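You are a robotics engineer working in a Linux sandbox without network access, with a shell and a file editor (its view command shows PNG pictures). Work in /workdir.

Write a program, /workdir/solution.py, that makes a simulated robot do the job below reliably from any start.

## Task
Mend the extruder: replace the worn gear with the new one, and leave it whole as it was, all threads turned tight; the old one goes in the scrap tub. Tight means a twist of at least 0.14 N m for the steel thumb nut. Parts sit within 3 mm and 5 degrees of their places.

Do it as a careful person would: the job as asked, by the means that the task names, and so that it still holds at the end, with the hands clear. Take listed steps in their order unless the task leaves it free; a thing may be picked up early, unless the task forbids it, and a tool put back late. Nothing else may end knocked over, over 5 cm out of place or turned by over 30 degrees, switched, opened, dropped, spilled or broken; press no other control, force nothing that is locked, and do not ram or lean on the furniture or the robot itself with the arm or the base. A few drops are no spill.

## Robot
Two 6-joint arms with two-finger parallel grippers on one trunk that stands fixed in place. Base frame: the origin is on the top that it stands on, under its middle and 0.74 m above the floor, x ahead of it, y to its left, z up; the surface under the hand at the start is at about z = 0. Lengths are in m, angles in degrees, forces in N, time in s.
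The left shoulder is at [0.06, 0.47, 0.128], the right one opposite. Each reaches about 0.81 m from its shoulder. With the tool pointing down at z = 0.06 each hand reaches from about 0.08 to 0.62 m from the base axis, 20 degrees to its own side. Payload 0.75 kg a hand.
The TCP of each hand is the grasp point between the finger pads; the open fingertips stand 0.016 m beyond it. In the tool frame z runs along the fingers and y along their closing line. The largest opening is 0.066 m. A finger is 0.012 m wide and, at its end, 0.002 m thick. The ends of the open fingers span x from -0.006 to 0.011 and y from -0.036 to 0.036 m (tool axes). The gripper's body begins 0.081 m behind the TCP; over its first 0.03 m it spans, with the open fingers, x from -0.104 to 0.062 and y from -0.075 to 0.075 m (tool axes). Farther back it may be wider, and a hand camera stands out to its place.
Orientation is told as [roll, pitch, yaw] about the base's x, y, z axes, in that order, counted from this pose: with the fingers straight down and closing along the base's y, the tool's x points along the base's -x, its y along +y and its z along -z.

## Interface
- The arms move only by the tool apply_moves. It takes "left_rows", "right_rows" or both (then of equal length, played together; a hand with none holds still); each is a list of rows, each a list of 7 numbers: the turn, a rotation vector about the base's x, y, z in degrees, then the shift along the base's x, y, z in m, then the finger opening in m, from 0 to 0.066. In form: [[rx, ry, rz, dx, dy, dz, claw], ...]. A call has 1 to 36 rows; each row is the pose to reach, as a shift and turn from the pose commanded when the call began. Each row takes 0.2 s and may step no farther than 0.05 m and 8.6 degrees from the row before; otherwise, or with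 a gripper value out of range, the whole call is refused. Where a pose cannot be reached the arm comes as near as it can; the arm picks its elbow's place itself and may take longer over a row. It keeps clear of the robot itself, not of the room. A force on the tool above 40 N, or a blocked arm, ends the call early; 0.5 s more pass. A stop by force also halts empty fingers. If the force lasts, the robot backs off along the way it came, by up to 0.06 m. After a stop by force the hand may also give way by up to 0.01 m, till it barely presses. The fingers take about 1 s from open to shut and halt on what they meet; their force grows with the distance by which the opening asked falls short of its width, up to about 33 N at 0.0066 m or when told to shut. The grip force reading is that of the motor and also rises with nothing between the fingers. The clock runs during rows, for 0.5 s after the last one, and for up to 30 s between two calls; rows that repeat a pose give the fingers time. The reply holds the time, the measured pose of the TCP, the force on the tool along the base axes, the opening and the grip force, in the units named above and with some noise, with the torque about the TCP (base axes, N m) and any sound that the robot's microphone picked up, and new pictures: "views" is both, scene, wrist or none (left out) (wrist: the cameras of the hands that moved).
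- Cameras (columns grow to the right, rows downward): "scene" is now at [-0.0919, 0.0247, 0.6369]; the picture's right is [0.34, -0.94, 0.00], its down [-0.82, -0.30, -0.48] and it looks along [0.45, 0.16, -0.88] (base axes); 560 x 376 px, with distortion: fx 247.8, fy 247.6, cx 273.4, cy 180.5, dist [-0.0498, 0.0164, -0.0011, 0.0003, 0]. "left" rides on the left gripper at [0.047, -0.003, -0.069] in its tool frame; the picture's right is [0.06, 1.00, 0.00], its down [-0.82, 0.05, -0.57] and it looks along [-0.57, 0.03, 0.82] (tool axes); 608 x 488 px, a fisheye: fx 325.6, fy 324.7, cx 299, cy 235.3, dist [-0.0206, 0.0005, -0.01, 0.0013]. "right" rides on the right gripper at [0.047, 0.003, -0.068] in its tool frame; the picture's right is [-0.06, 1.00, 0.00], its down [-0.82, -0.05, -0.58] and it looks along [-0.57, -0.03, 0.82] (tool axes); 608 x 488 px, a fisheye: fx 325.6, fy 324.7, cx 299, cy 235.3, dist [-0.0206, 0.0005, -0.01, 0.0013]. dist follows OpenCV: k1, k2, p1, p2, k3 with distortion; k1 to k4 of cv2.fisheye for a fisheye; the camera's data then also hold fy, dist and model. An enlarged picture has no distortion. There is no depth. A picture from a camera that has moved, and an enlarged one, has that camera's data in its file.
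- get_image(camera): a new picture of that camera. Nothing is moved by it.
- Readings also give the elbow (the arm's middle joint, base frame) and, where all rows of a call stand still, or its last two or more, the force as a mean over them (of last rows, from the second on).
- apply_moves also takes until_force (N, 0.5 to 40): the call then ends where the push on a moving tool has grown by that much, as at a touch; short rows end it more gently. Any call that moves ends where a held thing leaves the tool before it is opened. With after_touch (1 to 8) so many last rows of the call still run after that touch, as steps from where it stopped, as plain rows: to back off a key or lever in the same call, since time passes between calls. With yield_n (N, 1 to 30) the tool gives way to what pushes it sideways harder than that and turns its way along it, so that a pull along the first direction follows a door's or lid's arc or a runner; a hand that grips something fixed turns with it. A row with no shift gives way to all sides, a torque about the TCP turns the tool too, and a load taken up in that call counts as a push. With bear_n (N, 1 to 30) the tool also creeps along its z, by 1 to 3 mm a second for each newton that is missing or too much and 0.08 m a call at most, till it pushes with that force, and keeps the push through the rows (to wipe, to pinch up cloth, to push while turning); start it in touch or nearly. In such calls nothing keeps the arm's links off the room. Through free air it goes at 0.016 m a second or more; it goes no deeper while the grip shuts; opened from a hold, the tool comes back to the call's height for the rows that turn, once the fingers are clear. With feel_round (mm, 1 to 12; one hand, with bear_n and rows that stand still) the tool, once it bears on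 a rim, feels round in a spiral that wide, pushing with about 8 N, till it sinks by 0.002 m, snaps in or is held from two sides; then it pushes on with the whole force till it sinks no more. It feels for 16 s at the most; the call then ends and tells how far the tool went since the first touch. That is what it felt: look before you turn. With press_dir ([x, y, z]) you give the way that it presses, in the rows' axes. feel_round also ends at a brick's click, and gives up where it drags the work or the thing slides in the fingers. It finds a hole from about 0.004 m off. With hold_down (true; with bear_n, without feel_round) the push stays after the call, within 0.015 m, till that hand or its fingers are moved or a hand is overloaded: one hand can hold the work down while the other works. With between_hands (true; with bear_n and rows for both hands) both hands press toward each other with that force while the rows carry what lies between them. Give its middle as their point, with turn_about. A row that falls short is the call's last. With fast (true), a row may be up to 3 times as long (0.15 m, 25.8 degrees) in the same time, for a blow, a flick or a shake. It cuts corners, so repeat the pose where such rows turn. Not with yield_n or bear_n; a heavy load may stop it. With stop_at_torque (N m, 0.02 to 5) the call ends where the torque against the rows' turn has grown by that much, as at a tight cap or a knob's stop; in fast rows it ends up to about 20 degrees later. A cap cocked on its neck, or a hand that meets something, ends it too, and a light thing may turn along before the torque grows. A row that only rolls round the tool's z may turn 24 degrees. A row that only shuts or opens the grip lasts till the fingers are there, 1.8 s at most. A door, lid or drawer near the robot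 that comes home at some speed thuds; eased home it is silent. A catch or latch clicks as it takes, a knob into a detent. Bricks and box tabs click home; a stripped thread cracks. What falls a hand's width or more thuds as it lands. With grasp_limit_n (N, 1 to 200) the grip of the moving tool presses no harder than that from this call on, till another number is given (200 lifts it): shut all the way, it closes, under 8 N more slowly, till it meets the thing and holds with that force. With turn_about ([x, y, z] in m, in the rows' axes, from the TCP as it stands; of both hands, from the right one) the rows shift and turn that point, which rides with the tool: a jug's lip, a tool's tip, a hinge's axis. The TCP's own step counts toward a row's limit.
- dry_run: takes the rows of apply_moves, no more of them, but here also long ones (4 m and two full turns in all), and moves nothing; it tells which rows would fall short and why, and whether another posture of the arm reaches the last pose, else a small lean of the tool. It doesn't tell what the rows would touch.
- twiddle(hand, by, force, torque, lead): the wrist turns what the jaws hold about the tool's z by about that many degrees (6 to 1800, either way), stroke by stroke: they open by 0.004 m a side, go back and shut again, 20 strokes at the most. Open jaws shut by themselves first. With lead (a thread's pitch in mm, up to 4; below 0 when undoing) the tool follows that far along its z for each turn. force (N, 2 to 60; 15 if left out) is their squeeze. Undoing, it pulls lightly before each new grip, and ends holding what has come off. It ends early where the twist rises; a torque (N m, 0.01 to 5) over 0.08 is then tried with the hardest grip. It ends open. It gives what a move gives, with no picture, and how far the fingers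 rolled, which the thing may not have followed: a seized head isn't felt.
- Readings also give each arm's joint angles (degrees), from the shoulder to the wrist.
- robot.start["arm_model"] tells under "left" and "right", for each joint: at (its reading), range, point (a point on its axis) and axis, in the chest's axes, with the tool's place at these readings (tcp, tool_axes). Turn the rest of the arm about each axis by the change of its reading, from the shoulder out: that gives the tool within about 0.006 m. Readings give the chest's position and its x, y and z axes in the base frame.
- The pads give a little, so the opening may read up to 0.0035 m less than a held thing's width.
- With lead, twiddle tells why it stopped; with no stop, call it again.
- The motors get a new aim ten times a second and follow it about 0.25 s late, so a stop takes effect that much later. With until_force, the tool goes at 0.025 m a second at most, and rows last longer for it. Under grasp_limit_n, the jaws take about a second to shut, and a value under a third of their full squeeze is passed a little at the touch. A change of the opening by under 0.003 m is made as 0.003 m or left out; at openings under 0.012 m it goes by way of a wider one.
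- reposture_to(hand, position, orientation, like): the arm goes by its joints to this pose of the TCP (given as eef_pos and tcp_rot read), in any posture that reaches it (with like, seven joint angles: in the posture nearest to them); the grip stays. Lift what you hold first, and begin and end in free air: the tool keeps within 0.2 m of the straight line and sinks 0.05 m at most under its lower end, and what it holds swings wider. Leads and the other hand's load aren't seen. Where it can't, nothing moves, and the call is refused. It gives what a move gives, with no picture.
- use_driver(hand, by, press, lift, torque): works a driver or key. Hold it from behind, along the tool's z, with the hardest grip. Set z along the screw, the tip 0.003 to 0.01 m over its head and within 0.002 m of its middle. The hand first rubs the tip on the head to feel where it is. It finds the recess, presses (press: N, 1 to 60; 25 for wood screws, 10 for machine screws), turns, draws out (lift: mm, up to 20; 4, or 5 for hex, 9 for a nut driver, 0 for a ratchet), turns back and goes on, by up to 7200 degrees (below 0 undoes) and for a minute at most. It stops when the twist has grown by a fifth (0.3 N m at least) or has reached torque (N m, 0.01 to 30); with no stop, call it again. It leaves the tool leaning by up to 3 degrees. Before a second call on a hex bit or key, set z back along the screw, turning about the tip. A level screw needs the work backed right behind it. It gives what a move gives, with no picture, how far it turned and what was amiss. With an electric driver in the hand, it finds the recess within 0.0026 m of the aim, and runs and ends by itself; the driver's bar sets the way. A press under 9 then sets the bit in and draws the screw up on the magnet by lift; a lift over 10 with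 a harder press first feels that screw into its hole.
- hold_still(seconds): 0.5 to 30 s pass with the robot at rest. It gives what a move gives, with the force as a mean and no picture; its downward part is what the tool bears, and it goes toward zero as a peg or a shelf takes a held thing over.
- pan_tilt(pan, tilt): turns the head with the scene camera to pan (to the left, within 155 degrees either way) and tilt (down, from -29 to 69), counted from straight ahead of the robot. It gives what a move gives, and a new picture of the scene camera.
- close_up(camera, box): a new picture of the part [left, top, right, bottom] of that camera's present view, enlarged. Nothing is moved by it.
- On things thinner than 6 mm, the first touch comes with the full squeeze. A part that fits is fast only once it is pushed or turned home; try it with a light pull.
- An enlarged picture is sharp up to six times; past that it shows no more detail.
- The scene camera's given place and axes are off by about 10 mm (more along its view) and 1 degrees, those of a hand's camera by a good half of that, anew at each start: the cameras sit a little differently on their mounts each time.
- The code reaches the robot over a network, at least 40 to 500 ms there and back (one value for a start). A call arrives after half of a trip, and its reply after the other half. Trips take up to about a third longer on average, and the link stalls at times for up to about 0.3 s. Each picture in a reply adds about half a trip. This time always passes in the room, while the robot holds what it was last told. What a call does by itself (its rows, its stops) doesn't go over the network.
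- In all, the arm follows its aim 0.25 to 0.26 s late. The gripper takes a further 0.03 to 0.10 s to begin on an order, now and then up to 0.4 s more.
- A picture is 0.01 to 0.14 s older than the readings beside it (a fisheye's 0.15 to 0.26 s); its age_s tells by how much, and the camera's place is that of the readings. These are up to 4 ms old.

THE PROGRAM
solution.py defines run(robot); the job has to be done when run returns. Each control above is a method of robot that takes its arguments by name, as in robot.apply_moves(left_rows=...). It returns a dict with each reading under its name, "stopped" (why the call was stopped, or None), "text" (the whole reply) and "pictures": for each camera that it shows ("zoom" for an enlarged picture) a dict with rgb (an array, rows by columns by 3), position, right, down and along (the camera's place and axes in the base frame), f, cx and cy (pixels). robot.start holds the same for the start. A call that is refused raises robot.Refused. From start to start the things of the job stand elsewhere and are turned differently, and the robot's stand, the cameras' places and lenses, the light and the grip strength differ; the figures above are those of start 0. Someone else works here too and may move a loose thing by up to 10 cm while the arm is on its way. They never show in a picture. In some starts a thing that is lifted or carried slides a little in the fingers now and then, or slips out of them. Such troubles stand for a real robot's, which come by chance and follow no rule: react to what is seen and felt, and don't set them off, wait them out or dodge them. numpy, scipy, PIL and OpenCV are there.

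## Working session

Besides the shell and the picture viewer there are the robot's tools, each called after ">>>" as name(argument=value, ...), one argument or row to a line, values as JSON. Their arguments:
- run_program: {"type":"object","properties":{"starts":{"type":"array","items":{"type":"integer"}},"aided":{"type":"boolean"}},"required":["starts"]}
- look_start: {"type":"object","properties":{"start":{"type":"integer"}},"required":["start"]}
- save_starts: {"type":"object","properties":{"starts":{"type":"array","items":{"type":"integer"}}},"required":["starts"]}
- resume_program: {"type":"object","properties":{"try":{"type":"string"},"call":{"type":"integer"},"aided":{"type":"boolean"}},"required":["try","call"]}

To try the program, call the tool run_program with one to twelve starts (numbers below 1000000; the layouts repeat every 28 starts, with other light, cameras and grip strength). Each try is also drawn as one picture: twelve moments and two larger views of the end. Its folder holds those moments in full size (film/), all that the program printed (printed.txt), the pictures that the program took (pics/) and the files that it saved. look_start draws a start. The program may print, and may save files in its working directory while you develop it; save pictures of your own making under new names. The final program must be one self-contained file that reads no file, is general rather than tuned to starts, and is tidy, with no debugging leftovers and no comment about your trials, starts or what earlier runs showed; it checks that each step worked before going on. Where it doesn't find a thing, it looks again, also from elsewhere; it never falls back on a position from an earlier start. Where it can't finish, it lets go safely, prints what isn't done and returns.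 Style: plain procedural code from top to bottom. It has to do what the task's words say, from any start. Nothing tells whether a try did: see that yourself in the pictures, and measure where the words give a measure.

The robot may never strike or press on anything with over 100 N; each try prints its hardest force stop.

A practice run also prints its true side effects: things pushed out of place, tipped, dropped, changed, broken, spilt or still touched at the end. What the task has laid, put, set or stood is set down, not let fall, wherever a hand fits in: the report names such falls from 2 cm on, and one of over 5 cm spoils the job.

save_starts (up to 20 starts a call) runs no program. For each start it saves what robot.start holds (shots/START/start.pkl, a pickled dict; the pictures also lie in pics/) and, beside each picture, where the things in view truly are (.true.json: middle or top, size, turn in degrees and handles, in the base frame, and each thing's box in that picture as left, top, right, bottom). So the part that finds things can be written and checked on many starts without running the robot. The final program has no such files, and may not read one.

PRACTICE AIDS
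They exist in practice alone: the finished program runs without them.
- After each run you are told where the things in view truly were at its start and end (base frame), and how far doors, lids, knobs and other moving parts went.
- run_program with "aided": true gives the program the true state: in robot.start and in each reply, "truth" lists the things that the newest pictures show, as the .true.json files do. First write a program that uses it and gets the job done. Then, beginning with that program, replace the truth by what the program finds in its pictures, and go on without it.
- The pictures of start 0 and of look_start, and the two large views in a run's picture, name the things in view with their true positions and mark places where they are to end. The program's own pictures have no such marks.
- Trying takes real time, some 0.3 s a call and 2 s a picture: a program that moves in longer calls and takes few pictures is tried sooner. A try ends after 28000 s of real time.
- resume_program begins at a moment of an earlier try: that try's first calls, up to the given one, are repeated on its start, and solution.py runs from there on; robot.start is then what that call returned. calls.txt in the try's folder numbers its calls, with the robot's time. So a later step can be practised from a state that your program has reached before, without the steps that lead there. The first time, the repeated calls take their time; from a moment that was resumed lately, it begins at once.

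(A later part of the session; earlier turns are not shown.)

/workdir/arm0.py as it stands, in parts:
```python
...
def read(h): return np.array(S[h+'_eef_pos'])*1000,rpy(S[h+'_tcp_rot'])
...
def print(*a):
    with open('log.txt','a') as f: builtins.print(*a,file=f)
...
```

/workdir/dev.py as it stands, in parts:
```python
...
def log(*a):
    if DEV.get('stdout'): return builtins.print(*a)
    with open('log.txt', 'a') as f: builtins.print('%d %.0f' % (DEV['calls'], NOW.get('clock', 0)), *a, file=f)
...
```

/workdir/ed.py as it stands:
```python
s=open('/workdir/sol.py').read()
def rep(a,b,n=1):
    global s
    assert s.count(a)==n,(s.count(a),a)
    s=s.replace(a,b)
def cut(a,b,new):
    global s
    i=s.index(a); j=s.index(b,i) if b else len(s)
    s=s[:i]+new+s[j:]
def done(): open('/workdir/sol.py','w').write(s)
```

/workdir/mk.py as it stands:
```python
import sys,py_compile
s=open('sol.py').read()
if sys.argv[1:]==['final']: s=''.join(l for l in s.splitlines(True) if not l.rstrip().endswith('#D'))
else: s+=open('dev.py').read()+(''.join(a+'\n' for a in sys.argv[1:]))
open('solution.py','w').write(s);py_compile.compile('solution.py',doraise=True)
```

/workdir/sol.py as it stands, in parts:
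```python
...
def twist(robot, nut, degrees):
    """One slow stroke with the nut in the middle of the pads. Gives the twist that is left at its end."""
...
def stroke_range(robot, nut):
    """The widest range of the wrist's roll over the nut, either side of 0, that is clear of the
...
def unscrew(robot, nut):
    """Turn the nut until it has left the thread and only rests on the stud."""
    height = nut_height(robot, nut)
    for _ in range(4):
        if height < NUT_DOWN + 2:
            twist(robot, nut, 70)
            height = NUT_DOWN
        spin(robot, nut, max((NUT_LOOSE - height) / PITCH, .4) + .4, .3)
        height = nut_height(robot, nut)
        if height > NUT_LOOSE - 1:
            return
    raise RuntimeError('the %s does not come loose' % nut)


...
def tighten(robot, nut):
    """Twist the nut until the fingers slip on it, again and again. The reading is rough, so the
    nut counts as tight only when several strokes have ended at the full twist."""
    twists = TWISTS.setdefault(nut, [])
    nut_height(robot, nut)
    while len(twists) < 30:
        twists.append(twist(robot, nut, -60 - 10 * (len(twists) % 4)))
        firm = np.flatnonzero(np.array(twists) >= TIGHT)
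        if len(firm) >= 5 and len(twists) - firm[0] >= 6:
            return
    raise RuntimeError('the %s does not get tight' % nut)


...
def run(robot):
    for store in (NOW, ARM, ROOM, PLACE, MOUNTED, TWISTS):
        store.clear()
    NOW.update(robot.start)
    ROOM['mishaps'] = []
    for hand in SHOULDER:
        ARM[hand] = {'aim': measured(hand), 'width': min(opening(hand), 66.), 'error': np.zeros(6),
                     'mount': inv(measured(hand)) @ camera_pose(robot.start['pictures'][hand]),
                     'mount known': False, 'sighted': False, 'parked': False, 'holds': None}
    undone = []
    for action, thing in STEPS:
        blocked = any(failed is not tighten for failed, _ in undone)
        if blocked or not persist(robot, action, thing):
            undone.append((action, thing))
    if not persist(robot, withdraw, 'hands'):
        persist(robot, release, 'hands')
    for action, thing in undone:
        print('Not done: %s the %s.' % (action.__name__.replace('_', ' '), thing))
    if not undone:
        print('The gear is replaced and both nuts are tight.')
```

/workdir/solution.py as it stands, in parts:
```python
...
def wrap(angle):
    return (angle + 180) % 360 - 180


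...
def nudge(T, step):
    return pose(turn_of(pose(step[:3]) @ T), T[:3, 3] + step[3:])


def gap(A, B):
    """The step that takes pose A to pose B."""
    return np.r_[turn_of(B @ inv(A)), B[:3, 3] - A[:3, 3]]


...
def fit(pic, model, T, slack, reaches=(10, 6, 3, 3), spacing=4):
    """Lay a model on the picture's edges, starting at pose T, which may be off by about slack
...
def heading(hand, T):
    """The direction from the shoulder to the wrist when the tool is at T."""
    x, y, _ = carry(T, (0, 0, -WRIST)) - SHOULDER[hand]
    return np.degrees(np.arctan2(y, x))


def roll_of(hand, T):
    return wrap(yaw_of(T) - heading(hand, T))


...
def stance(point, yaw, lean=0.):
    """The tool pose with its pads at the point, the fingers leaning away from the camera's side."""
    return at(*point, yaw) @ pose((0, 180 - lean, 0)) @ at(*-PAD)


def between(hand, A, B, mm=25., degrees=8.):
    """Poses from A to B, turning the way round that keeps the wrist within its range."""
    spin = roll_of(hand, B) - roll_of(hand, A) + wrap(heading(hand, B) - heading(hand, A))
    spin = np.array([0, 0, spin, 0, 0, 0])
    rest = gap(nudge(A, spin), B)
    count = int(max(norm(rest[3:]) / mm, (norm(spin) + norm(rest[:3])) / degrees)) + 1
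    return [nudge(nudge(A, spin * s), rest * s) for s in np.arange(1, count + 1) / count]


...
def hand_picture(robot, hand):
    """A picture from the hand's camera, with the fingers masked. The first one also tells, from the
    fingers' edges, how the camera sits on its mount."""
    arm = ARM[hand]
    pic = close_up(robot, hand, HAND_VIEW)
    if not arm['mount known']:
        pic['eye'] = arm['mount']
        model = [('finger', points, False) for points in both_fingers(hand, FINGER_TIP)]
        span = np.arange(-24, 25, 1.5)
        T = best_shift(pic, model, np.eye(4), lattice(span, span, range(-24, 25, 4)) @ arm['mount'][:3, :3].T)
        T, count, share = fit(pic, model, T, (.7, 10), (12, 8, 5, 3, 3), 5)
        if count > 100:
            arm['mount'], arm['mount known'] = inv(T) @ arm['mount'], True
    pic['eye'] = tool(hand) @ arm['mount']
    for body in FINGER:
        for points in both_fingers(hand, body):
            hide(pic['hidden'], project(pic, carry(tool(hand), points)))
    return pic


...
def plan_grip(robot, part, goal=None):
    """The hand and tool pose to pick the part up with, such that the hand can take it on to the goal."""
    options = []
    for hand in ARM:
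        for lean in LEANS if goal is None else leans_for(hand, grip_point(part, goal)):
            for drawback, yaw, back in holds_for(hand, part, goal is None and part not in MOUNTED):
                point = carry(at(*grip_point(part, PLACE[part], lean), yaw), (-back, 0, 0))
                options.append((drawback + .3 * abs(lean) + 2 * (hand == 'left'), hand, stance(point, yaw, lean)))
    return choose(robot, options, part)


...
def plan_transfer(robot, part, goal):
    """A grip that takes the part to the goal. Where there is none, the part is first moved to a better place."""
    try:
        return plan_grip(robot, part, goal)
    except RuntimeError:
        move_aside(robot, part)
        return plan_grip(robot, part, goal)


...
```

```bash
cd /workdir && python3 - <<'E'
exec(open('/workdir/ed.py').read())
rep('''    spin = roll_of(hand, B) - roll_of(hand, A) + wrap(heading(hand, B) - heading(hand, A))
    spin = np.array([0, 0, spin, 0, 0, 0])
    rest = gap(nudge(A, spin), B)
    count = int(max(norm(rest[3:]) / mm, (norm(spin) + norm(rest[:3])) / degrees)) + 1
    return [nudge(nudge(A, spin * s), rest * s) for s in np.arange(1, count + 1) / count]
''','''    yaw = roll_of(hand, B) - roll_of(hand, A) + wrap(heading(hand, B) - heading(hand, A))
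    turn = np.array([0, 0, yaw, 0, 0, 0])
    rest = gap(nudge(A, turn), B)
    count = int(max(norm(rest[3:]) / mm, (abs(yaw) + norm(rest[:3])) / degrees)) + 1
    return [nudge(nudge(A, turn * s), rest * s) for s in np.arange(1, count + 1) / count]
''')
rep('''        T, count, share = fit(pic, model, T, (.7, 10), (12, 8, 5, 3, 3), 5)
        log('mount', hand, count, round(share, 2), gap''','''        T, count, _ = fit(pic, model, T, (.7, 10), (12, 8, 5, 3, 3), 5)
        log('mount', hand, count, round(_, 2), gap''')
rep('''                options.append((drawback + .3 * abs(lean) + 2 * (hand == 'left'), hand, stance(point, yaw, lean)))
''','''                drawback += .3 * abs(lean) + 2 * (hand == 'left')
                options.append((drawback, hand, stance(point, yaw, lean)))
''')
rep('''"""A grip that takes the part to the goal. Where there is none, the part is first moved to a better place."""''','''"""A grip that takes the part to the goal. Where there is none, the part is moved elsewhere first."""''')
done()
E
python3 mk.py final; cp solution.py final_a.py; python3 -c "
import importlib.util as u
s=u.spec_from_file_location('s','solution.py');m=u.module_from_spec(s);s.loader.exec_module(m);print(len(m.STEPS))"
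```

```text
14
```

>>> run_program(
  starts=[172,173,174,175,176,177,178,179,180,181,182,183],
)

```text
start 172: the program ran to its end; ended at 1574 s after 802 calls; force stops 0; side effects: none; picture: runs/049_start172/film.png
truly, at the start (base frame, m): new gear middle [0.076, -0.327, 0.014], turned 41.0 degrees; gear bridge middle [0.095, -0.02, 0.09], turned -90.0 degrees; steel thumb nut middle [0.095, 0.034, 0.101], turned -90.0 degrees; steel thumb nut middle [0.095, -0.074, 0.101], turned -90.0 degrees; worn gear middle [0.095, -0.028, 0.062], turned -90.0 degrees; scrap tub top [0.095, 0.25, 0.004], turned -90.0 degrees; leaflet middle [0.265, -0.05, 0.142], turned -92.0 degrees; gear holder middle [0.105, -0.21, 0.009], turned -90.0 degrees
truly, at the end (base frame, m): new gear middle [0.095, -0.028, 0.062], turned 52.0 degrees; gear bridge middle [0.096, -0.02, 0.09], turned -90.0 degrees; steel thumb nut middle [0.095, 0.034, 0.101], turned 96.0 degrees; steel thumb nut middle [0.095, -0.074, 0.101], turned 175.0 degrees; worn gear middle [0.097, 0.249, 0.018], turned -92.0 degrees; scrap tub top [0.095, 0.25, 0.004], turned -90.0 degrees; scrap tub middle [0.095, 0.25, 0.015], turned -90.0 degrees; gear holder middle [0.105, -0.21, 0.009], turned -90.0 degrees; leaflet middle [0.265, -0.05, 0.142], turned -92.0 degrees
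The gear is replaced and both nuts are tight.

start 173: the program ran to its end; ended at 1193 s after 740 calls; force stops 0; side effects: none; picture: runs/049_start173/film.png
truly, at the start (base frame, m): new gear middle [0.12, -0.272, 0.014], turned 93.0 degrees; gear bridge middle [0.095, -0.12, 0.09], turned -90.0 degrees; steel thumb nut middle [0.095, -0.066, 0.101], turned -90.0 degrees; steel thumb nut middle [0.095, -0.174, 0.101], turned -90.0 degrees; worn gear middle [0.095, -0.128, 0.062], turned -90.0 degrees; scrap tub top [0.095, 0.15, 0.004], turned -90.0 degrees; leaflet middle [0.264, -0.146, 0.142], turned -92.0 degrees; gear holder middle [0.105, -0.31, 0.009], turned -90.0 degrees
truly, at the end (base frame, m): new gear middle [0.095, -0.128, 0.062], turned 102.0 degrees; gear bridge middle [0.095, -0.119, 0.09], turned -90.0 degrees; steel thumb nut middle [0.095, -0.066, 0.101], turned -178.0 degrees; steel thumb nut middle [0.095, -0.174, 0.101], turned 178.0 degrees; worn gear middle [0.087, 0.146, 0.018], turned -85.0 degrees; scrap tub top [0.095, 0.15, 0.004], turned -90.0 degrees; leaflet middle [0.264, -0.146, 0.142], turned -92.0 degrees; gear holder middle [0.105, -0.31, 0.009], turned -90.0 degrees; scrap tub middle [0.095, 0.15, 0.015], turned -90.0 degrees
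The gear is replaced and both nuts are tight.

start 174: the program ran to its end; ended at 1190 s after 721 calls; force stops 0; side effects: none; picture: runs/049_start174/film.png
truly, at the start (base frame, m): new gear middle [0.012, -0.198, 0.014], turned 32.0 degrees; gear bridge middle [0.095, -0.07, 0.09], turned -90.0 degrees; steel thumb nut middle [0.095, -0.016, 0.101], turned -90.0 degrees; steel thumb nut middle [0.095, -0.124, 0.101], turned -90.0 degrees; worn gear middle [0.095, -0.078, 0.062], turned -90.0 degrees; scrap tub top [0.123, 0.075, 0.004], turned -95.0 degrees; leaflet middle [0.264, -0.07, 0.142], turned -90.0 degrees; gear holder middle [0.105, -0.26, 0.009], turned -90.0 degrees; scrap tub middle [0.123, 0.075, 0.015], turned -95.0 degrees
truly, at the end (base frame, m): new gear middle [0.095, -0.078, 0.062], turned 22.0 degrees; gear bridge middle [0.095, -0.069, 0.09], turned -90.0 degrees; steel thumb nut middle [0.095, -0.016, 0.101], turned 160.0 degrees; steel thumb nut middle [0.095, -0.124, 0.101], turned 169.0 degrees; worn gear middle [0.121, 0.074, 0.018], turned -94.0 degrees; scrap tub top [0.123, 0.075, 0.004], turned -95.0 degrees; gear holder middle [0.105, -0.26, 0.009], turned -90.0 degrees; leaflet middle [0.264, -0.07, 0.142], turned -90.0 degrees; scrap tub middle [0.123, 0.075, 0.015], turned -95.0 degrees
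The gear is replaced and both nuts are tight.

start 175: the program ran to its end; ended at 1204 s after 729 calls; force stops 0; side effects: none; picture: runs/049_start175/film.png
truly, at the start (base frame, m): new gear middle [0.027, -0.296, 0.014], turned 119.0 degrees; gear bridge middle [0.095, -0.02, 0.09], turned -90.0 degrees; steel thumb nut middle [0.095, 0.034, 0.101], turned -90.0 degrees; steel thumb nut middle [0.095, -0.074, 0.101], turned -90.0 degrees; worn gear middle [0.095, -0.028, 0.062], turned -90.0 degrees; scrap tub top [0.095, 0.25, 0.004], turned -90.0 degrees
truly, at the end (base frame, m): new gear middle [0.095, -0.028, 0.062], turned 109.0 degrees; gear bridge middle [0.095, -0.02, 0.09], turned -90.0 degrees; steel thumb nut middle [0.095, 0.034, 0.101], turned 153.0 degrees; steel thumb nut middle [0.095, -0.074, 0.101], turned 152.0 degrees; worn gear middle [0.1, 0.248, 0.018], turned -92.0 degrees; scrap tub top [0.095, 0.25, 0.004], turned -90.0 degrees; scrap tub middle [0.095, 0.25, 0.015], turned -90.0 degrees; gear holder middle [0.105, -0.21, 0.009], turned -90.0 degrees; leaflet middle [0.255, -0.026, 0.142], turned -94.0 degrees
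The gear is replaced and both nuts are tight.

start 176: the program ran to its end; ended at 1219 s after 761 calls; force stops 0; side effects: none; picture: runs/049_start176/film.png
truly, at the start (base frame, m): new gear middle [0.01, -0.2, 0.014], turned -38.0 degrees; gear bridge middle [0.095, -0.02, 0.09], turned -90.0 degrees; steel thumb nut middle [0.095, 0.034, 0.101], turned -90.0 degrees; steel thumb nut middle [0.095, -0.074, 0.101], turned -90.0 degrees; worn gear middle [0.095, -0.028, 0.062], turned -90.0 degrees; scrap tub top [0.095, 0.25, 0.004], turned -90.0 degrees
truly, at the end (base frame, m): new gear middle [0.095, -0.028, 0.062], turned -49.0 degrees; gear bridge middle [0.095, -0.02, 0.09], turned -90.0 degrees; steel thumb nut middle [0.095, 0.034, 0.101], turned -176.0 degrees; steel thumb nut middle [0.095, -0.074, 0.101], turned -157.0 degrees; worn gear middle [0.097, 0.25, 0.018], turned -91.0 degrees; scrap tub top [0.095, 0.25, 0.004], turned -90.0 degrees; scrap tub middle [0.095, 0.25, 0.015], turned -90.0 degrees; gear holder middle [0.105, -0.21, 0.009], turned -90.0 degrees; leaflet middle [0.259, 0.039, 0.142], turned -91.0 degrees
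The gear is replaced and both nuts are tight.

start 177: the program ran to its end; ended at 1581 s after 761 calls; force stops 0; side effects: none; picture: runs/049_start177/film.png
truly, at the start (base frame, m): new gear middle [-0.006, -0.296, 0.014], turned -7.0 degrees; gear bridge middle [0.095, -0.12, 0.09], turned -90.0 degrees; steel thumb nut middle [0.095, -0.066, 0.101], turned -90.0 degrees; steel thumb nut middle [0.095, -0.174, 0.101], turned -90.0 degrees; worn gear middle [0.095, -0.128, 0.062], turned -90.0 degrees; scrap tub top [0.095, 0.15, 0.004], turned -90.0 degrees; leaflet middle [0.242, -0.141, 0.142], turned -94.0 degrees; gear holder middle [0.105, -0.31, 0.009], turned -90.0 degrees
truly, at the end (base frame, m): new gear middle [0.095, -0.128, 0.062], turned -29.0 degrees; gear bridge middle [0.095, -0.119, 0.09], turned -90.0 degrees; steel thumb nut middle [0.095, -0.066, 0.101], turned -133.0 degrees; steel thumb nut middle [0.095, -0.174, 0.101], turned 175.0 degrees; worn gear middle [0.095, 0.148, 0.018], turned -92.0 degrees; scrap tub top [0.095, 0.15, 0.004], turned -90.0 degrees; leaflet middle [0.242, -0.141, 0.142], turned -94.0 degrees; gear holder middle [0.105, -0.31, 0.009], turned -90.0 degrees; scrap tub middle [0.095, 0.15, 0.015], turned -90.0 degrees
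The gear is replaced and both nuts are tight.

start 178: the program ran to its end; ended at 1090 s after 722 calls; force stops 0; side effects: none; picture: runs/049_start178/film.png
truly, at the start (base frame, m): new gear middle [0.011, -0.31, 0.014], turned -83.0 degrees; gear bridge middle [0.095, -0.12, 0.09], turned -90.0 degrees; steel thumb nut middle [0.095, -0.066, 0.101], turned -90.0 degrees; steel thumb nut middle [0.095, -0.174, 0.101], turned -90.0 degrees; worn gear middle [0.095, -0.128, 0.062], turned -90.0 degrees; scrap tub top [0.095, 0.15, 0.004], turned -90.0 degrees; leaflet middle [0.242, -0.138, 0.142], turned -89.0 degrees; gear holder middle [0.105, -0.31, 0.009], turned -90.0 degrees
truly, at the end (base frame, m): new gear middle [0.095, -0.128, 0.062], turned -102.0 degrees; gear bridge middle [0.095, -0.119, 0.09], turned -89.0 degrees; steel thumb nut middle [0.095, -0.066, 0.101], turned 177.0 degrees; steel thumb nut middle [0.095, -0.174, 0.101], turned 179.0 degrees; worn gear middle [0.091, 0.15, 0.018], turned -91.0 degrees; scrap tub top [0.095, 0.15, 0.004], turned -90.0 degrees; leaflet middle [0.242, -0.138, 0.142], turned -89.0 degrees; gear holder middle [0.105, -0.31, 0.009], turned -90.0 degrees; scrap tub middle [0.095, 0.15, 0.015], turned -90.0 degrees
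The gear is replaced and both nuts are tight.

start 179: the program ran to its end; ended at 1378 s after 732 calls; force stops 0; side effects: none; picture: runs/049_start179/film.png
truly, at the start (base frame, m): new gear middle [0.02, -0.279, 0.019], turned -113.0 degrees; gear bridge middle [0.095, -0.12, 0.09], turned -90.0 degrees; steel thumb nut middle [0.095, -0.066, 0.101], turned -90.0 degrees; steel thumb nut middle [0.095, -0.174, 0.101], turned -90.0 degrees; worn gear middle [0.095, -0.128, 0.062], turned -90.0 degrees; scrap tub top [0.095, 0.15, 0.004], turned -90.0 degrees; leaflet middle [0.264, -0.142, 0.142], turned -90.0 degrees; gear holder middle [-0.007, -0.271, 0.009], turned -99.0 degrees
truly, at the end (base frame, m): new gear middle [0.095, -0.128, 0.062], turned -119.0 degrees; gear bridge middle [0.095, -0.119, 0.09], turned -91.0 degrees; steel thumb nut middle [0.095, -0.066, 0.101], turned 162.0 degrees; steel thumb nut middle [0.095, -0.174, 0.101], turned 176.0 degrees; worn gear middle [0.094, 0.148, 0.018], turned -89.0 degrees; scrap tub top [0.095, 0.15, 0.004], turned -90.0 degrees; leaflet middle [0.264, -0.142, 0.142], turned -90.0 degrees; scrap tub middle [0.095, 0.15, 0.015], turned -90.0 degrees; gear holder middle [-0.007, -0.271, 0.009], turned -99.0 degrees
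The gear is replaced and both nuts are tight.

start 180: the program ran to its end; ended at 1345 s after 787 calls; force stops 0; side effects: none; picture: runs/049_start180/film.png
truly, at the start (base frame, m): new gear middle [0.106, -0.287, 0.019], turned -9.0 degrees; gear bridge middle [0.095, -0.02, 0.09], turned -90.0 degrees; steel thumb nut middle [0.095, 0.034, 0.101], turned -90.0 degrees; steel thumb nut middle [0.095, -0.074, 0.101], turned -90.0 degrees; worn gear middle [0.095, -0.028, 0.062], turned -90.0 degrees; scrap tub top [0.095, 0.25, 0.004], turned -90.0 degrees; leaflet middle [0.258, 0.028, 0.142], turned -93.0 degrees; gear holder middle [0.11, -0.252, 0.009], turned -61.0 degrees
truly, at the end (base frame, m): new gear middle [0.095, -0.028, 0.062], turned 0.0 degrees; gear bridge middle [0.095, -0.02, 0.09], turned -90.0 degrees; steel thumb nut middle [0.095, 0.034, 0.101], turned 160.0 degrees; steel thumb nut middle [0.095, -0.074, 0.101], turned -177.0 degrees; worn gear middle [0.093, 0.249, 0.018], turned -90.0 degrees; scrap tub top [0.095, 0.25, 0.004], turned -90.0 degrees; scrap tub middle [0.095, 0.25, 0.015], turned -90.0 degrees; gear holder middle [0.11, -0.252, 0.009], turned -61.0 degrees; leaflet middle [0.258, 0.028, 0.142], turned -93.0 degrees
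The gear is replaced and both nuts are tight.

start 181: the program ran to its end; ended at 1185 s after 729 calls; force stops 0; side effects: none; picture: runs/049_start181/film.png
truly, at the start (base frame, m): new gear middle [0.186, -0.373, 0.014], turned 22.0 degrees; gear bridge middle [0.095, -0.12, 0.09], turned -90.0 degrees; steel thumb nut middle [0.095, -0.066, 0.101], turned -90.0 degrees; steel thumb nut middle [0.095, -0.174, 0.101], turned -90.0 degrees; worn gear middle [0.095, -0.128, 0.062], turned -90.0 degrees; scrap tub top [0.095, 0.15, 0.004], turned -90.0 degrees; leaflet middle [0.243, -0.105, 0.142], turned -88.0 degrees; gear holder middle [0.105, -0.31, 0.009], turned -90.0 degrees
truly, at the end (base frame, m): new gear middle [0.095, -0.128, 0.062], turned -89.0 degrees; gear bridge middle [0.095, -0.12, 0.09], turned -90.0 degrees; steel thumb nut middle [0.095, -0.066, 0.101], turned -176.0 degrees; steel thumb nut middle [0.095, -0.174, 0.101], turned 161.0 degrees; worn gear middle [0.091, 0.144, 0.018], turned -89.0 degrees; scrap tub top [0.095, 0.15, 0.004], turned -90.0 degrees; leaflet middle [0.243, -0.105, 0.142], turned -88.0 degrees; gear holder middle [0.105, -0.31, 0.009], turned -90.0 degrees; scrap tub middle [0.095, 0.15, 0.015], turned -90.0 degrees
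The gear is replaced and both nuts are tight.

start 182: the program ran to its end; ended at 1577 s after 811 calls; force stops 0; side effects: none; picture: runs/049_start182/film.png
truly, at the start (base frame, m): new gear middle [0.118, -0.259, 0.014], turned -112.0 degrees; gear bridge middle [0.095, -0.12, 0.09], turned -90.0 degrees; steel thumb nut middle [0.095, -0.066, 0.101], turned -90.0 degrees; steel thumb nut middle [0.095, -0.174, 0.101], turned -90.0 degrees; worn gear middle [0.095, -0.128, 0.062], turned -90.0 degrees; scrap tub top [0.095, 0.15, 0.004], turned -90.0 degrees; leaflet middle [0.255, -0.1, 0.142], turned -91.0 degrees; gear holder middle [0.105, -0.31, 0.009], turned -90.0 degrees
truly, at the end (base frame, m): new gear middle [0.095, -0.128, 0.062], turned -89.0 degrees; gear bridge middle [0.095, -0.12, 0.09], turned -90.0 degrees; steel thumb nut middle [0.095, -0.066, 0.101], turned 76.0 degrees; steel thumb nut middle [0.095, -0.174, 0.101], turned -164.0 degrees; worn gear middle [0.096, 0.148, 0.018], turned -93.0 degrees; scrap tub top [0.095, 0.15, 0.004], turned -90.0 degrees; gear holder middle [0.105, -0.31, 0.009], turned -90.0 degrees; leaflet middle [0.255, -0.1, 0.142], turned -91.0 degrees; scrap tub middle [0.095, 0.15, 0.015], turned -90.0 degrees
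The gear is replaced and both nuts are tight.

start 183: the program ran to its end; ended at 1172 s after 732 calls; force stops 0; side effects: none; picture: runs/049_start183/film.png
truly, at the start (base frame, m): new gear middle [0.002, -0.18, 0.014], turned 60.0 degrees; gear bridge middle [0.095, -0.12, 0.09], turned -90.0 degrees; steel thumb nut middle [0.095, -0.066, 0.101], turned -90.0 degrees; steel thumb nut middle [0.095, -0.174, 0.101], turned -90.0 degrees; worn gear middle [0.095, -0.128, 0.062], turned -90.0 degrees; scrap tub top [0.095, 0.15, 0.004], turned -90.0 degrees; leaflet middle [0.249, -0.197, 0.142], turned -85.0 degrees; gear holder middle [0.105, -0.31, 0.009], turned -90.0 degrees
truly, at the end (base frame, m): new gear middle [0.095, -0.127, 0.062], turned 0.0 degrees; gear bridge middle [0.095, -0.12, 0.09], turned -90.0 degrees; steel thumb nut middle [0.095, -0.066, 0.101], turned 179.0 degrees; steel thumb nut middle [0.095, -0.174, 0.101], turned -159.0 degrees; worn gear middle [0.096, 0.149, 0.018], turned -89.0 degrees; scrap tub top [0.095, 0.15, 0.004], turned -90.0 degrees; leaflet middle [0.249, -0.197, 0.142], turned -85.0 degrees; gear holder middle [0.105, -0.31, 0.009], turned -90.0 degrees; scrap tub middle [0.095, 0.15, 0.015], turned -90.0 degrees
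The gear is replaced and both nuts are tight.
```

```bash
cd /workdir && ls runs/049_start172 runs/049_start172/film && for s in 172 177 182 178; do echo == $s; ls runs/049_start$s/pics | grep png | sed 's/_zoom//; s/.png//' | tr '\n' ' ' | cut -c1-900; echo; done; cat mont.py
```

```text
runs/049_start172:
calls.txt
film
film.png
pics
printed.txt
solution.py

runs/049_start172/film:
00_0s.png
01_52s.png
02_96s.png
03_168s.png
04_238s.png
05_374s.png
06_517s.png
07_757s.png
08_885s.png
09_1097s.png
10_1283s.png
11_1574s.png
== 172
000_left 000_right 000_scene 007_scene 008 009 010 011 012 013 017 021 088 092 095 108 121 126 189 194 196 208 223 229 231 243 259 264 266 277 291 295 296 300 304 306 319 332 336 337 343 347 349 362 392 398 402 404 416 435 441 445 447 458 478 484 489 491 502 519 522 567 573 577 585 586 587 612 616 618 630 647 650 695 699 777 859 860 861 862 863 

== 177
000_left 000_right 000_scene 007_scene 008 009 010 011 012 016 020 093 097 100 113 127 132 195 199 201 212 227 233 235 247 260 266 268 280 294 298 299 303 307 310 322 338 342 343 349 353 355 367 394 399 404 406 417 441 448 452 454 466 485 491 496 498 510 533 536 583 589 594 596 608 629 632 677 682 748 819 820 821 822 823 

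== 182
000_left 000_right 000_scene 007_scene 008 009 010 011 012 016 020 088 092 095 108 124 129 146 165 181 198 213 276 280 282 293 307 312 314 327 340 345 347 358 372 376 377 382 385 387 401 414 418 419 425 429 431 442 467 472 477 479 490 509 514 518 520 531 550 557 561 563 574 590 593 639 645 649 651 662 680 683 730 734 798 869 870 871 872 873 

== 178
000_left 000_right 000_scene 006_scene 007 008 009 010 011 015 018 085 089 092 104 117 122 183 187 189 201 215 221 223 235 248 254 256 267 280 285 286 290 292 305 316 323 327 328 333 338 340 352 371 381 386 390 393 404 422 428 432 434 446 465 471 475 477 489 505 508 554 561 565 567 578 597 600 645 649 712 774 775 776 777 778 

import sys
from PIL import Image
def mont(files,out='tmp/a.png',cols=3,scale=1.0):
    ims=[Image.open(f).convert('RGB') if isinstance(f,str) else Image.fromarray(f) for f in files]
    ims=[i.resize((int(i.width*scale),int(i.height*scale)),Image.LANCZOS) for i in ims]
    w=max(i.width for i in ims);h=max(i.height for i in ims)
    M=Image.new('RGB',(w*min(cols,len(ims)),h*((len(ims)+cols-1)//cols)))
    for k,i in enumerate(ims): M.paste(i,(w*(k%cols),h*(k//cols)))
    M.save(out)
if __name__=='__main__':
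    mont(sys.argv[3:],cols=int(sys.argv[1]),scale=float(sys.argv[2]))
```

View /workdir/runs/049_start182/film.png

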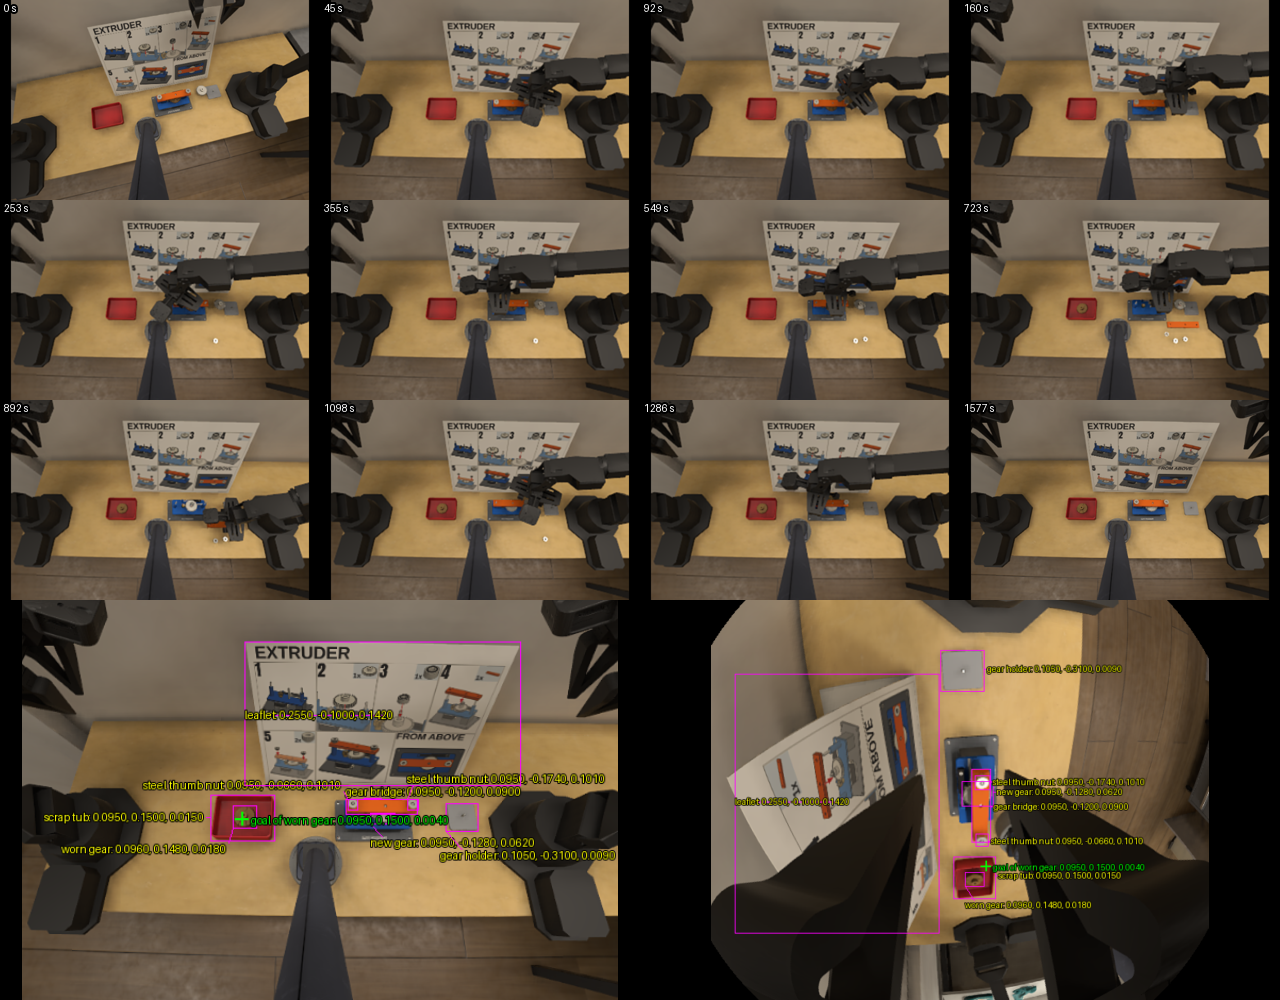

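```bash
cd /workdir && sed -n '124,185p' runs/049_start182/calls.txt | awk '{printf "%s:%s:%s  ", $1,$2,$4} END{print ""}'; python3 mk.py "def main(robot):
    global STEPS
    STEPS = STEPS[:3]
    real_run(robot)"
```

```text
124:246.6:apply_moves  125:247.9:apply_moves  126:249.2:apply_moves  127:252.7:apply_moves  128:253.8:apply_moves  129:255.1:apply_moves  130:255.4:dry_run  131:258.4:apply_moves  132:259.5:reposture_to  133:265.6:apply_moves  134:266.6:apply_moves  135:267.0:close_up  136:270.4:apply_moves  137:273.7:apply_moves  138:275.0:apply_moves  139:276.3:apply_moves  140:277.6:apply_moves  141:278.9:apply_moves  142:282.4:apply_moves  143:283.5:apply_moves  144:284.8:apply_moves  145:285.2:dry_run  146:288.3:apply_moves  147:289.4:reposture_to  148:295.5:apply_moves  149:296.6:apply_moves  150:296.9:close_up  151:300.3:apply_moves  152:301.6:apply_moves  153:302.9:apply_moves  154:304.2:apply_moves  155:305.5:apply_moves  156:306.8:apply_moves  157:310.2:apply_moves  158:311.3:apply_moves  159:312.6:apply_moves  160:313.0:dry_run  161:316.1:apply_moves  162:317.2:reposture_to  163:323.3:apply_moves  164:324.4:apply_moves  165:324.8:close_up  166:328.2:apply_moves  167:329.5:apply_moves  168:330.8:apply_moves  169:332.1:apply_moves  170:333.4:apply_moves  171:336.9:apply_moves  172:337.9:apply_moves  173:339.2:apply_moves  174:339.6:dry_run  175:342.7:apply_moves  176:343.8:reposture_to  177:349.9:apply_moves  178:351.0:apply_moves  179:351.4:close_up  180:354.8:apply_moves  181:356.1:apply_moves  182:357.4:apply_moves  183:358.7:apply_moves  184:360.0:apply_moves  185:363.9:apply_moves  
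```

>>> run_program(
  starts=[182],
  aided=true,
)

```text
start 182: the program ran to its end; ended at 475 s after 238 calls; force stops 0; side effects: none; picture: runs/050_start182/film.png
truly, at the start (base frame, m): new gear middle [0.118, -0.259, 0.014], turned -112.0 degrees; gear bridge middle [0.095, -0.12, 0.09], turned -90.0 degrees; steel thumb nut middle [0.095, -0.066, 0.101], turned -90.0 degrees; steel thumb nut middle [0.095, -0.174, 0.101], turned -90.0 degrees; worn gear middle [0.095, -0.128, 0.062], turned -90.0 degrees; scrap tub top [0.095, 0.15, 0.004], turned -90.0 degrees; leaflet middle [0.255, -0.1, 0.142], turned -91.0 degrees; gear holder middle [0.105, -0.31, 0.009], turned -90.0 degrees
truly, at the end (base frame, m): new gear middle [0.118, -0.259, 0.014], turned -112.0 degrees; gear bridge middle [0.095, -0.12, 0.09], turned -90.0 degrees; steel thumb nut middle [-0.024, -0.263, 0.006], turned 24.0 degrees; steel thumb nut middle [-0.031, -0.224, 0.006], turned -125.0 degrees; worn gear middle [0.095, -0.128, 0.062], turned -90.0 degrees; scrap tub top [0.095, 0.15, 0.004], turned -90.0 degrees; gear holder middle [0.105, -0.31, 0.009], turned -90.0 degrees; leaflet middle [0.255, -0.1, 0.142], turned -91.0 degrees; scrap tub middle [0.095, 0.15, 0.015], turned -90.0 degrees
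The gear is replaced and both nuts are tight.
```

```bash
cd /workdir && awk '/STAGE take_off left/{f=1} f' runs/050_start182/log.txt | grep -v "  fit \|  dry" | cut -c1-190 | head -50
```

```text
98 188 ==== STAGE take_off left nut real 160
102 198 bearings right 454 0.96 change [ 0.26  0.21  0.41  2.88 -0.47  1.15]
102 198 look left nut (93.2 -72.5 94.8 y-0.6 t0.0) T(95 -66 101 y-90.0 t0) (-31 -224 6 y-125.0 t0)
103 202   approach [ 0.76 -0.07 -0.32  0.19  1.   -0.77]
104 205   approach [ 0.69 -0.06 -0.02  0.19  0.2  -0.17]
105 206   lower [ 93.2 -69.3 121.1] [1.3 0.5 2. ] [-0.3, 2.1, 5.1]
106 208   lower [ 93.3 -69.6 116.3] [1.2 0.8 2.1] [-0.8, 1.8, 4.1]
107 209   lower [ 93.5 -69.  114.8] [1.  0.2 2.1] [-0.2, 1.9, 4.4]
109 210   TEXT ["right hand out of reach, approached as far as the arm can: row 13 (row 13: the arm would meet the robot's body; short by 0.0 m and 7.0 degrees)"]
109 214 TROUBLE take_off left nut the arm fell short T(95 -66 101 y-38.0 t0) (-31 -224 6 y-125.0 t0)
117 228 bearings right 470 0.97 change [ 0.07  0.07 -0.1  -0.01  0.11 -0.13]
117 228 look left nut (93.2 -72.5 95.0 y-0.6 t0.2) T(95 -66 101 y-37.0 t0) (-31 -224 6 y-125.0 t0)
118 232   approach [ 0.49  0.05 -0.21 -0.49  1.69 -1.27]
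119 236   approach [ 0.69  0.06 -0.22  0.21 -0.71  1.13]
120 237   lower [ 92.8 -68.8 120.5] [1.  0.7 2.3] [0.3, 0.8, 5.0]
121 238   lower [ 92.9 -69.4 116.7] [0.9 1.3 2.1] [0.1, 0.9, 5.0]
122 239   lower [ 92.8 -69.6 114.9] [1.  1.5 2.4] [0.0, 0.2, 3.6]
124 241   TEXT ["right hand out of reach, approached as far as the arm can: row 13 (row 13: the arm would meet the robot's body; short by 0.0 m and 7.0 degrees)"]
124 244 TROUBLE take_off left nut the arm fell short T(95 -66 101 y15.0 t0) (-31 -224 6 y-125.0 t0)
132 258 bearings right 460 0.96 change [ 0.28  0.15  0.05  0.03 -0.26  0.05]
132 258 look left nut (93.3 -72.6 95.2 y-0.6 t0.4) T(95 -66 101 y15.0 t0) (-31 -224 6 y-125.0 t0)
133 262   approach [ 0.49 -0.11 -0.48 -0.53  0.85 -0.69]
134 265   approach [ 0.72 -0.2  -0.09  0.27  0.55  0.61]
135 267   lower [ 93.2 -69.8 120.5] [0.7 0.9 3. ] [-0.2, 1.6, 4.7]
136 268   lower [ 93.1 -70.1 117.8] [0.8 1.2 1.9] [-0.6, 1.3, 3.8]
137 269   lower [ 93.2 -70.  115.1] [0.7 1.1 2.9] [0.2, 2.1, 5.1]
139 270   TEXT ["right hand out of reach, approached as far as the arm can: row 13 (row 13: the arm would meet the robot's body; short by 0.0 m and 6.0 degrees)"]
139 274 TROUBLE take_off left nut the arm fell short T(95 -66 101 y67.0 t0) (-31 -224 6 y-125.0 t0)
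147 288 bearings right 459 0.95 change [ 0.22  0.02 -0.09  0.03  0.17  0.09]
147 288 look left nut (93.3 -72.6 95.4 y-0.6 t0.4) T(95 -66 101 y67.0 t0) (-31 -224 6 y-125.0 t0)
148 292   approach [ 0.66 -0.04 -0.51  0.14  0.89 -0.92]
149 293   lower [ 93.  -71.  122.2] [1.4 1.2 2.2] [-0.9, 1.5, 4.6]
150 295   lower [ 93.  -71.3 117.3] [1.4 1.5 2.1] [-1.5, 0.8, 4.9]
151 296   lower [ 93.3 -71.6 114.5] [1.1 1.8 3.4] [-1.2, 1.9, 4.0]
153 301 twist left nut 70 0.03 0.1 16.8 T(95 -66 101 y137.0 t0) (-31 -224 6 y-125.0 t0)
166 305 range [-150, 45]
167 314   approach [ 0.46 -0.04 -0.4   0.14  0.89 -0.02]
168 315   lower [ 93.4 -73.6 122.1] [1.  1.3 2.3] [-0.4, 0.6, 4.5]
169 317   lower [ 93.3 -73.7 117.3] [1.1 1.4 2.1] [-0.3, 1.6, 4.4]
170 318   lower [ 93.2 -74.  115.9] [1.2 1.7 2. ] [-0.2, 2.0, 3.2]
172 324   stroke [ 0.6 -1.3  0.7] [-0.8  0.3] 16.7 False T(95 -66 102 y-31.0 t0) (-31 -224 6 y-125.0 t0)
174 330   stroke [-0.1 -0.4  0.8] [ 0.3 -0.7] 16.7 False T(95 -66 102 y165.0 t0) (-31 -224 6 y-125.0 t0)
176 337   stroke [0.2 0.3 0.1] [ 0.9 -1.2] 16.5 False T(95 -66 103 y-2.0 t0) (-31 -224 6 y-125.0 t0)
178 343   stroke [ 0.5 -0.2 -0.4] [ 0.7 -0.8] 16.5 False T(95 -66 103 y-172.0 t0) (-31 -224 6 y-125.0 t0)
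180 350   stroke [ 0.3  0.2 -0.9] [ 1.  -1.1] 16.8 False T(95 -66 103 y22.0 t0) (-31 -224 6 y-125.0 t0)
182 356   stroke [ 0.2 -0.1 -1.2] [ 0.6 -0.9] 16.7 False T(95 -66 104 y-144.0 t0) (-31 -224 6 y-125.0 t0)
184 363   stroke [-0.4  0.  -1.4] [ 0.6 -0.9] 16.7 False T(95 -66 104 y51.0 t0) (-31 -224 6 y-125.0 t0)
186 369   stroke [ 0.3  0.1 -1.7] [ 0.5 -0.9] 16.8 False T(95 -66 105 y-116.0 t0) (-31 -224 6 y-125.0 t0)
188 376   stroke [-0.  -0.1 -1.7] [ 0.2 -0.6] 16.7 False T(95 -66 105 y79.0 t0) (-31 -224 6 y-125.0 t0)
190 382   stroke [-0.3 -0.2 -1.7] [ 0.2 -0.5] 16.299999999999997 False T(95 -66 106 y-86.0 t0) (-31 -224 6 y-125.0 t0)
```

```bash
cd /workdir && cat runs/03[0-6]_*/log.txt runs/047_*/log.txt | grep " range " | awk '{print $4,$5}' | sort | uniq -c | sort -k1nr; echo; for d in runs/03[0-6]_* runs/047_* runs/040_*; do grep -H "TROUBLE" $d/log.txt | grep -v "moved\|where it was\|left the tool\|no hand\|not found" | cut -c6-130; done | sort | uniq | head -30
```

```text
    131 [-150, 150]
     81 [-105, 150]
     10 [-105, 60]
     10 [-150, 90]
      8 [-105, 90]
      7 [-150, 60]
      3 [-150, 75]
      2 [-150, 45]
      2 [-60, 150]
      1 [-105, 45]
      1 [-105, 75]

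030_start45/log.txt:264 461 TROUBLE scrap worn gear something is in the way of the worn gear T(95 145 18 y-90.0 t1)
030_start67/log.txt:364 647 TROUBLE take_off left nut the left nut does not come loose T(95 -66 103 y4.0 t0) (-26 -155 6 y65.
030_start67/log.txt:60 102 TROUBLE take_off right nut stopped in row 11 (right hand): the force on the tool passed its limit 
031_start61/log.txt:3 7 TROUBLE look_over bench stopped in row 3 (left hand): the force on the tool passed its limit at 40 N 
032_start98/log.txt:634 901 TROUBLE screw_on left nut the arm fell short T(11 -87 6 y-99.0 t0) (95 -174 101 y-41.0 t0)
032_start98/log.txt:729 924 TROUBLE screw_on left nut the arm fell short T(11 -87 6 y-99.0 t0) (95 -174 101 y-41.0 t0)
034_start115/log.txt:497 795 TROUBLE mount bridge the bridge does not go down T(95 -19 90 y-90.0 t0)
040_start153/log.txt:262 484 TROUBLE scrap worn gear the arm fell short T(95 -128 62 y-90.0 t0)
040_start153/log.txt:425 758 TROUBLE mount bridge the fingers missed the bridge T(7 -169 5 y-90.0 t0)
040_start159/log.txt:644 1119 TROUBLE mount bridge the bridge does not go onto its pin T(95 -15 112 y-90.0 t2)
```

```bash
cd /workdir && python3 - <<'E'
exec(open('/workdir/ed.py').read())
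rep('''            twist(robot, nut, 70)
''','''            twist(robot, nut, min(stroke_range(robot, nut)[1], 70))
''')
rep('''    while len(twists) < 30:
        twists.append(twist(robot, nut, -60 - 10 * (len(twists) % 4)))
''','''    widest = max(stroke_range(robot, nut)[0], -90)
    while len(twists) < 30:
        twists.append(twist(robot, nut, widest * (6 + len(twists) % 4) / 9))
''')
done()
E
awk '$1>=236 && $1<=275' runs/040_start153/log.txt | grep -v "  fit " | cut -c1-210 | head -30
```

```text
236 437 choose right (-11.1 -257.6 18.0 y120.0 t0.7) roll 11 cost -40.0 8
239 445 in hand bearing [ 0.29 -0.13 -0.11  0.22  0.05  0.09] (-9.6 -261.0 60.6 y30.8 t0.3) T(-10 -277 64 y-60.0 t0)
241 449   lower [  -9.5 -261.5   28.5] [-0.4  1.4  0.5] [0.5, -0.6, 4.5]
242 450   lower [  -9.7 -261.1   22.9] [-0.2  1.   0.1] [-0.9, 0.5, 5.8]
243 451   lower [  -9.8 -260.8   17. ] [-0.1  0.7  0. ] [-0.8, 1.7, 4.7]
244 452   lower [ -10.3 -260.4   11.1] [ 0.4  0.3 -0.1] [-0.1, 0.3, 5.1]
245 454   lower [ -10.1 -260.9    5.1] [ 0.2  0.8 -0.1] [0.1, 1.0, 4.4]
246 455   lower [ -10.  -261.1    2.3] [ 0.1  1.  -0.6] [0.0, 0.1, 4.7]
247 456   lower [ -10.1 -260.7    0.9] [ 0.2  0.6 -0.7] [0.8, 0.2, 9.1]
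248 457   lower [ -10.1 -260.4    0.6] [ 0.2  0.4 -1.9] [-0.5, 0.4, 16.0]
248 457 put bearing 0.6 T(-11 -276 4 y-60.0 t0)
252 462 look bearing (-9.6 -261.4 0.9 y30.6 t0.3) T(-10 -277 4 y-60.0 t0)
252 462 ==== STAGE scrap worn gear real 322
257 471 tub (85.0 163.0 30.0 y-0.0 t0.0) T(95 150 4 y-90.0 tNone) (95 150 15 y-90.0 t0)
257 471 leaflet (240.7 -90.9 0.0 y2.3 t0.0) 212 T(243 -105 142 y-88.0 t0)
258 471 choose left (89.5 -113.4 84.9 y-90.0 t12.0) roll -3 cost -9.2 8
261 480 mount left 125 0.52 [ 0.14  0.69  0.38  5.21 -5.42  4.57]
261 480 bearings left 331 0.85 change [ -2.32   4.45   4.88 -15.78  10.73   5.72]
262 480   TEXT ['left hand out of reach, approached as far as the arm can: row 5 (row 5: the arm is stretched; short by 0.006 m and 1.0 degrees)']
262 484 TROUBLE scrap worn gear the arm fell short T(95 -128 62 y-90.0 t0)
273 496 tub (85.0 163.0 30.0 y-0.0 t0.0) T(95 150 4 y-90.0 tNone) (95 150 15 y-90.0 t0)
273 496 leaflet (240.7 -90.9 0.0 y2.3 t0.0) 212 T(243 -105 142 y-88.0 t0)
274 496 choose right (89.5 -117.3 85.7 y90.0 t30.0) roll 7 cost -5.7 8
```

```bash
cd /workdir && python3 - <<'E'
exec(open('/workdir/ed.py').read())
rep('''        if len(firm) >= 5 and len(twists) - firm[0] >= 6:
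            return
''','''        if len(firm) >= 5 and len(twists) - firm[0] >= 6:
            print('The %s withstands a twist of %.2f N m.' % (nut, np.median(twists[firm[0]:])))
            return
''')
rep('''print('The gear is replaced and both nuts are tight.')''','''print('The gear is replaced.')''')
done()
E
python3 mk.py
```

```text
(no output)
```

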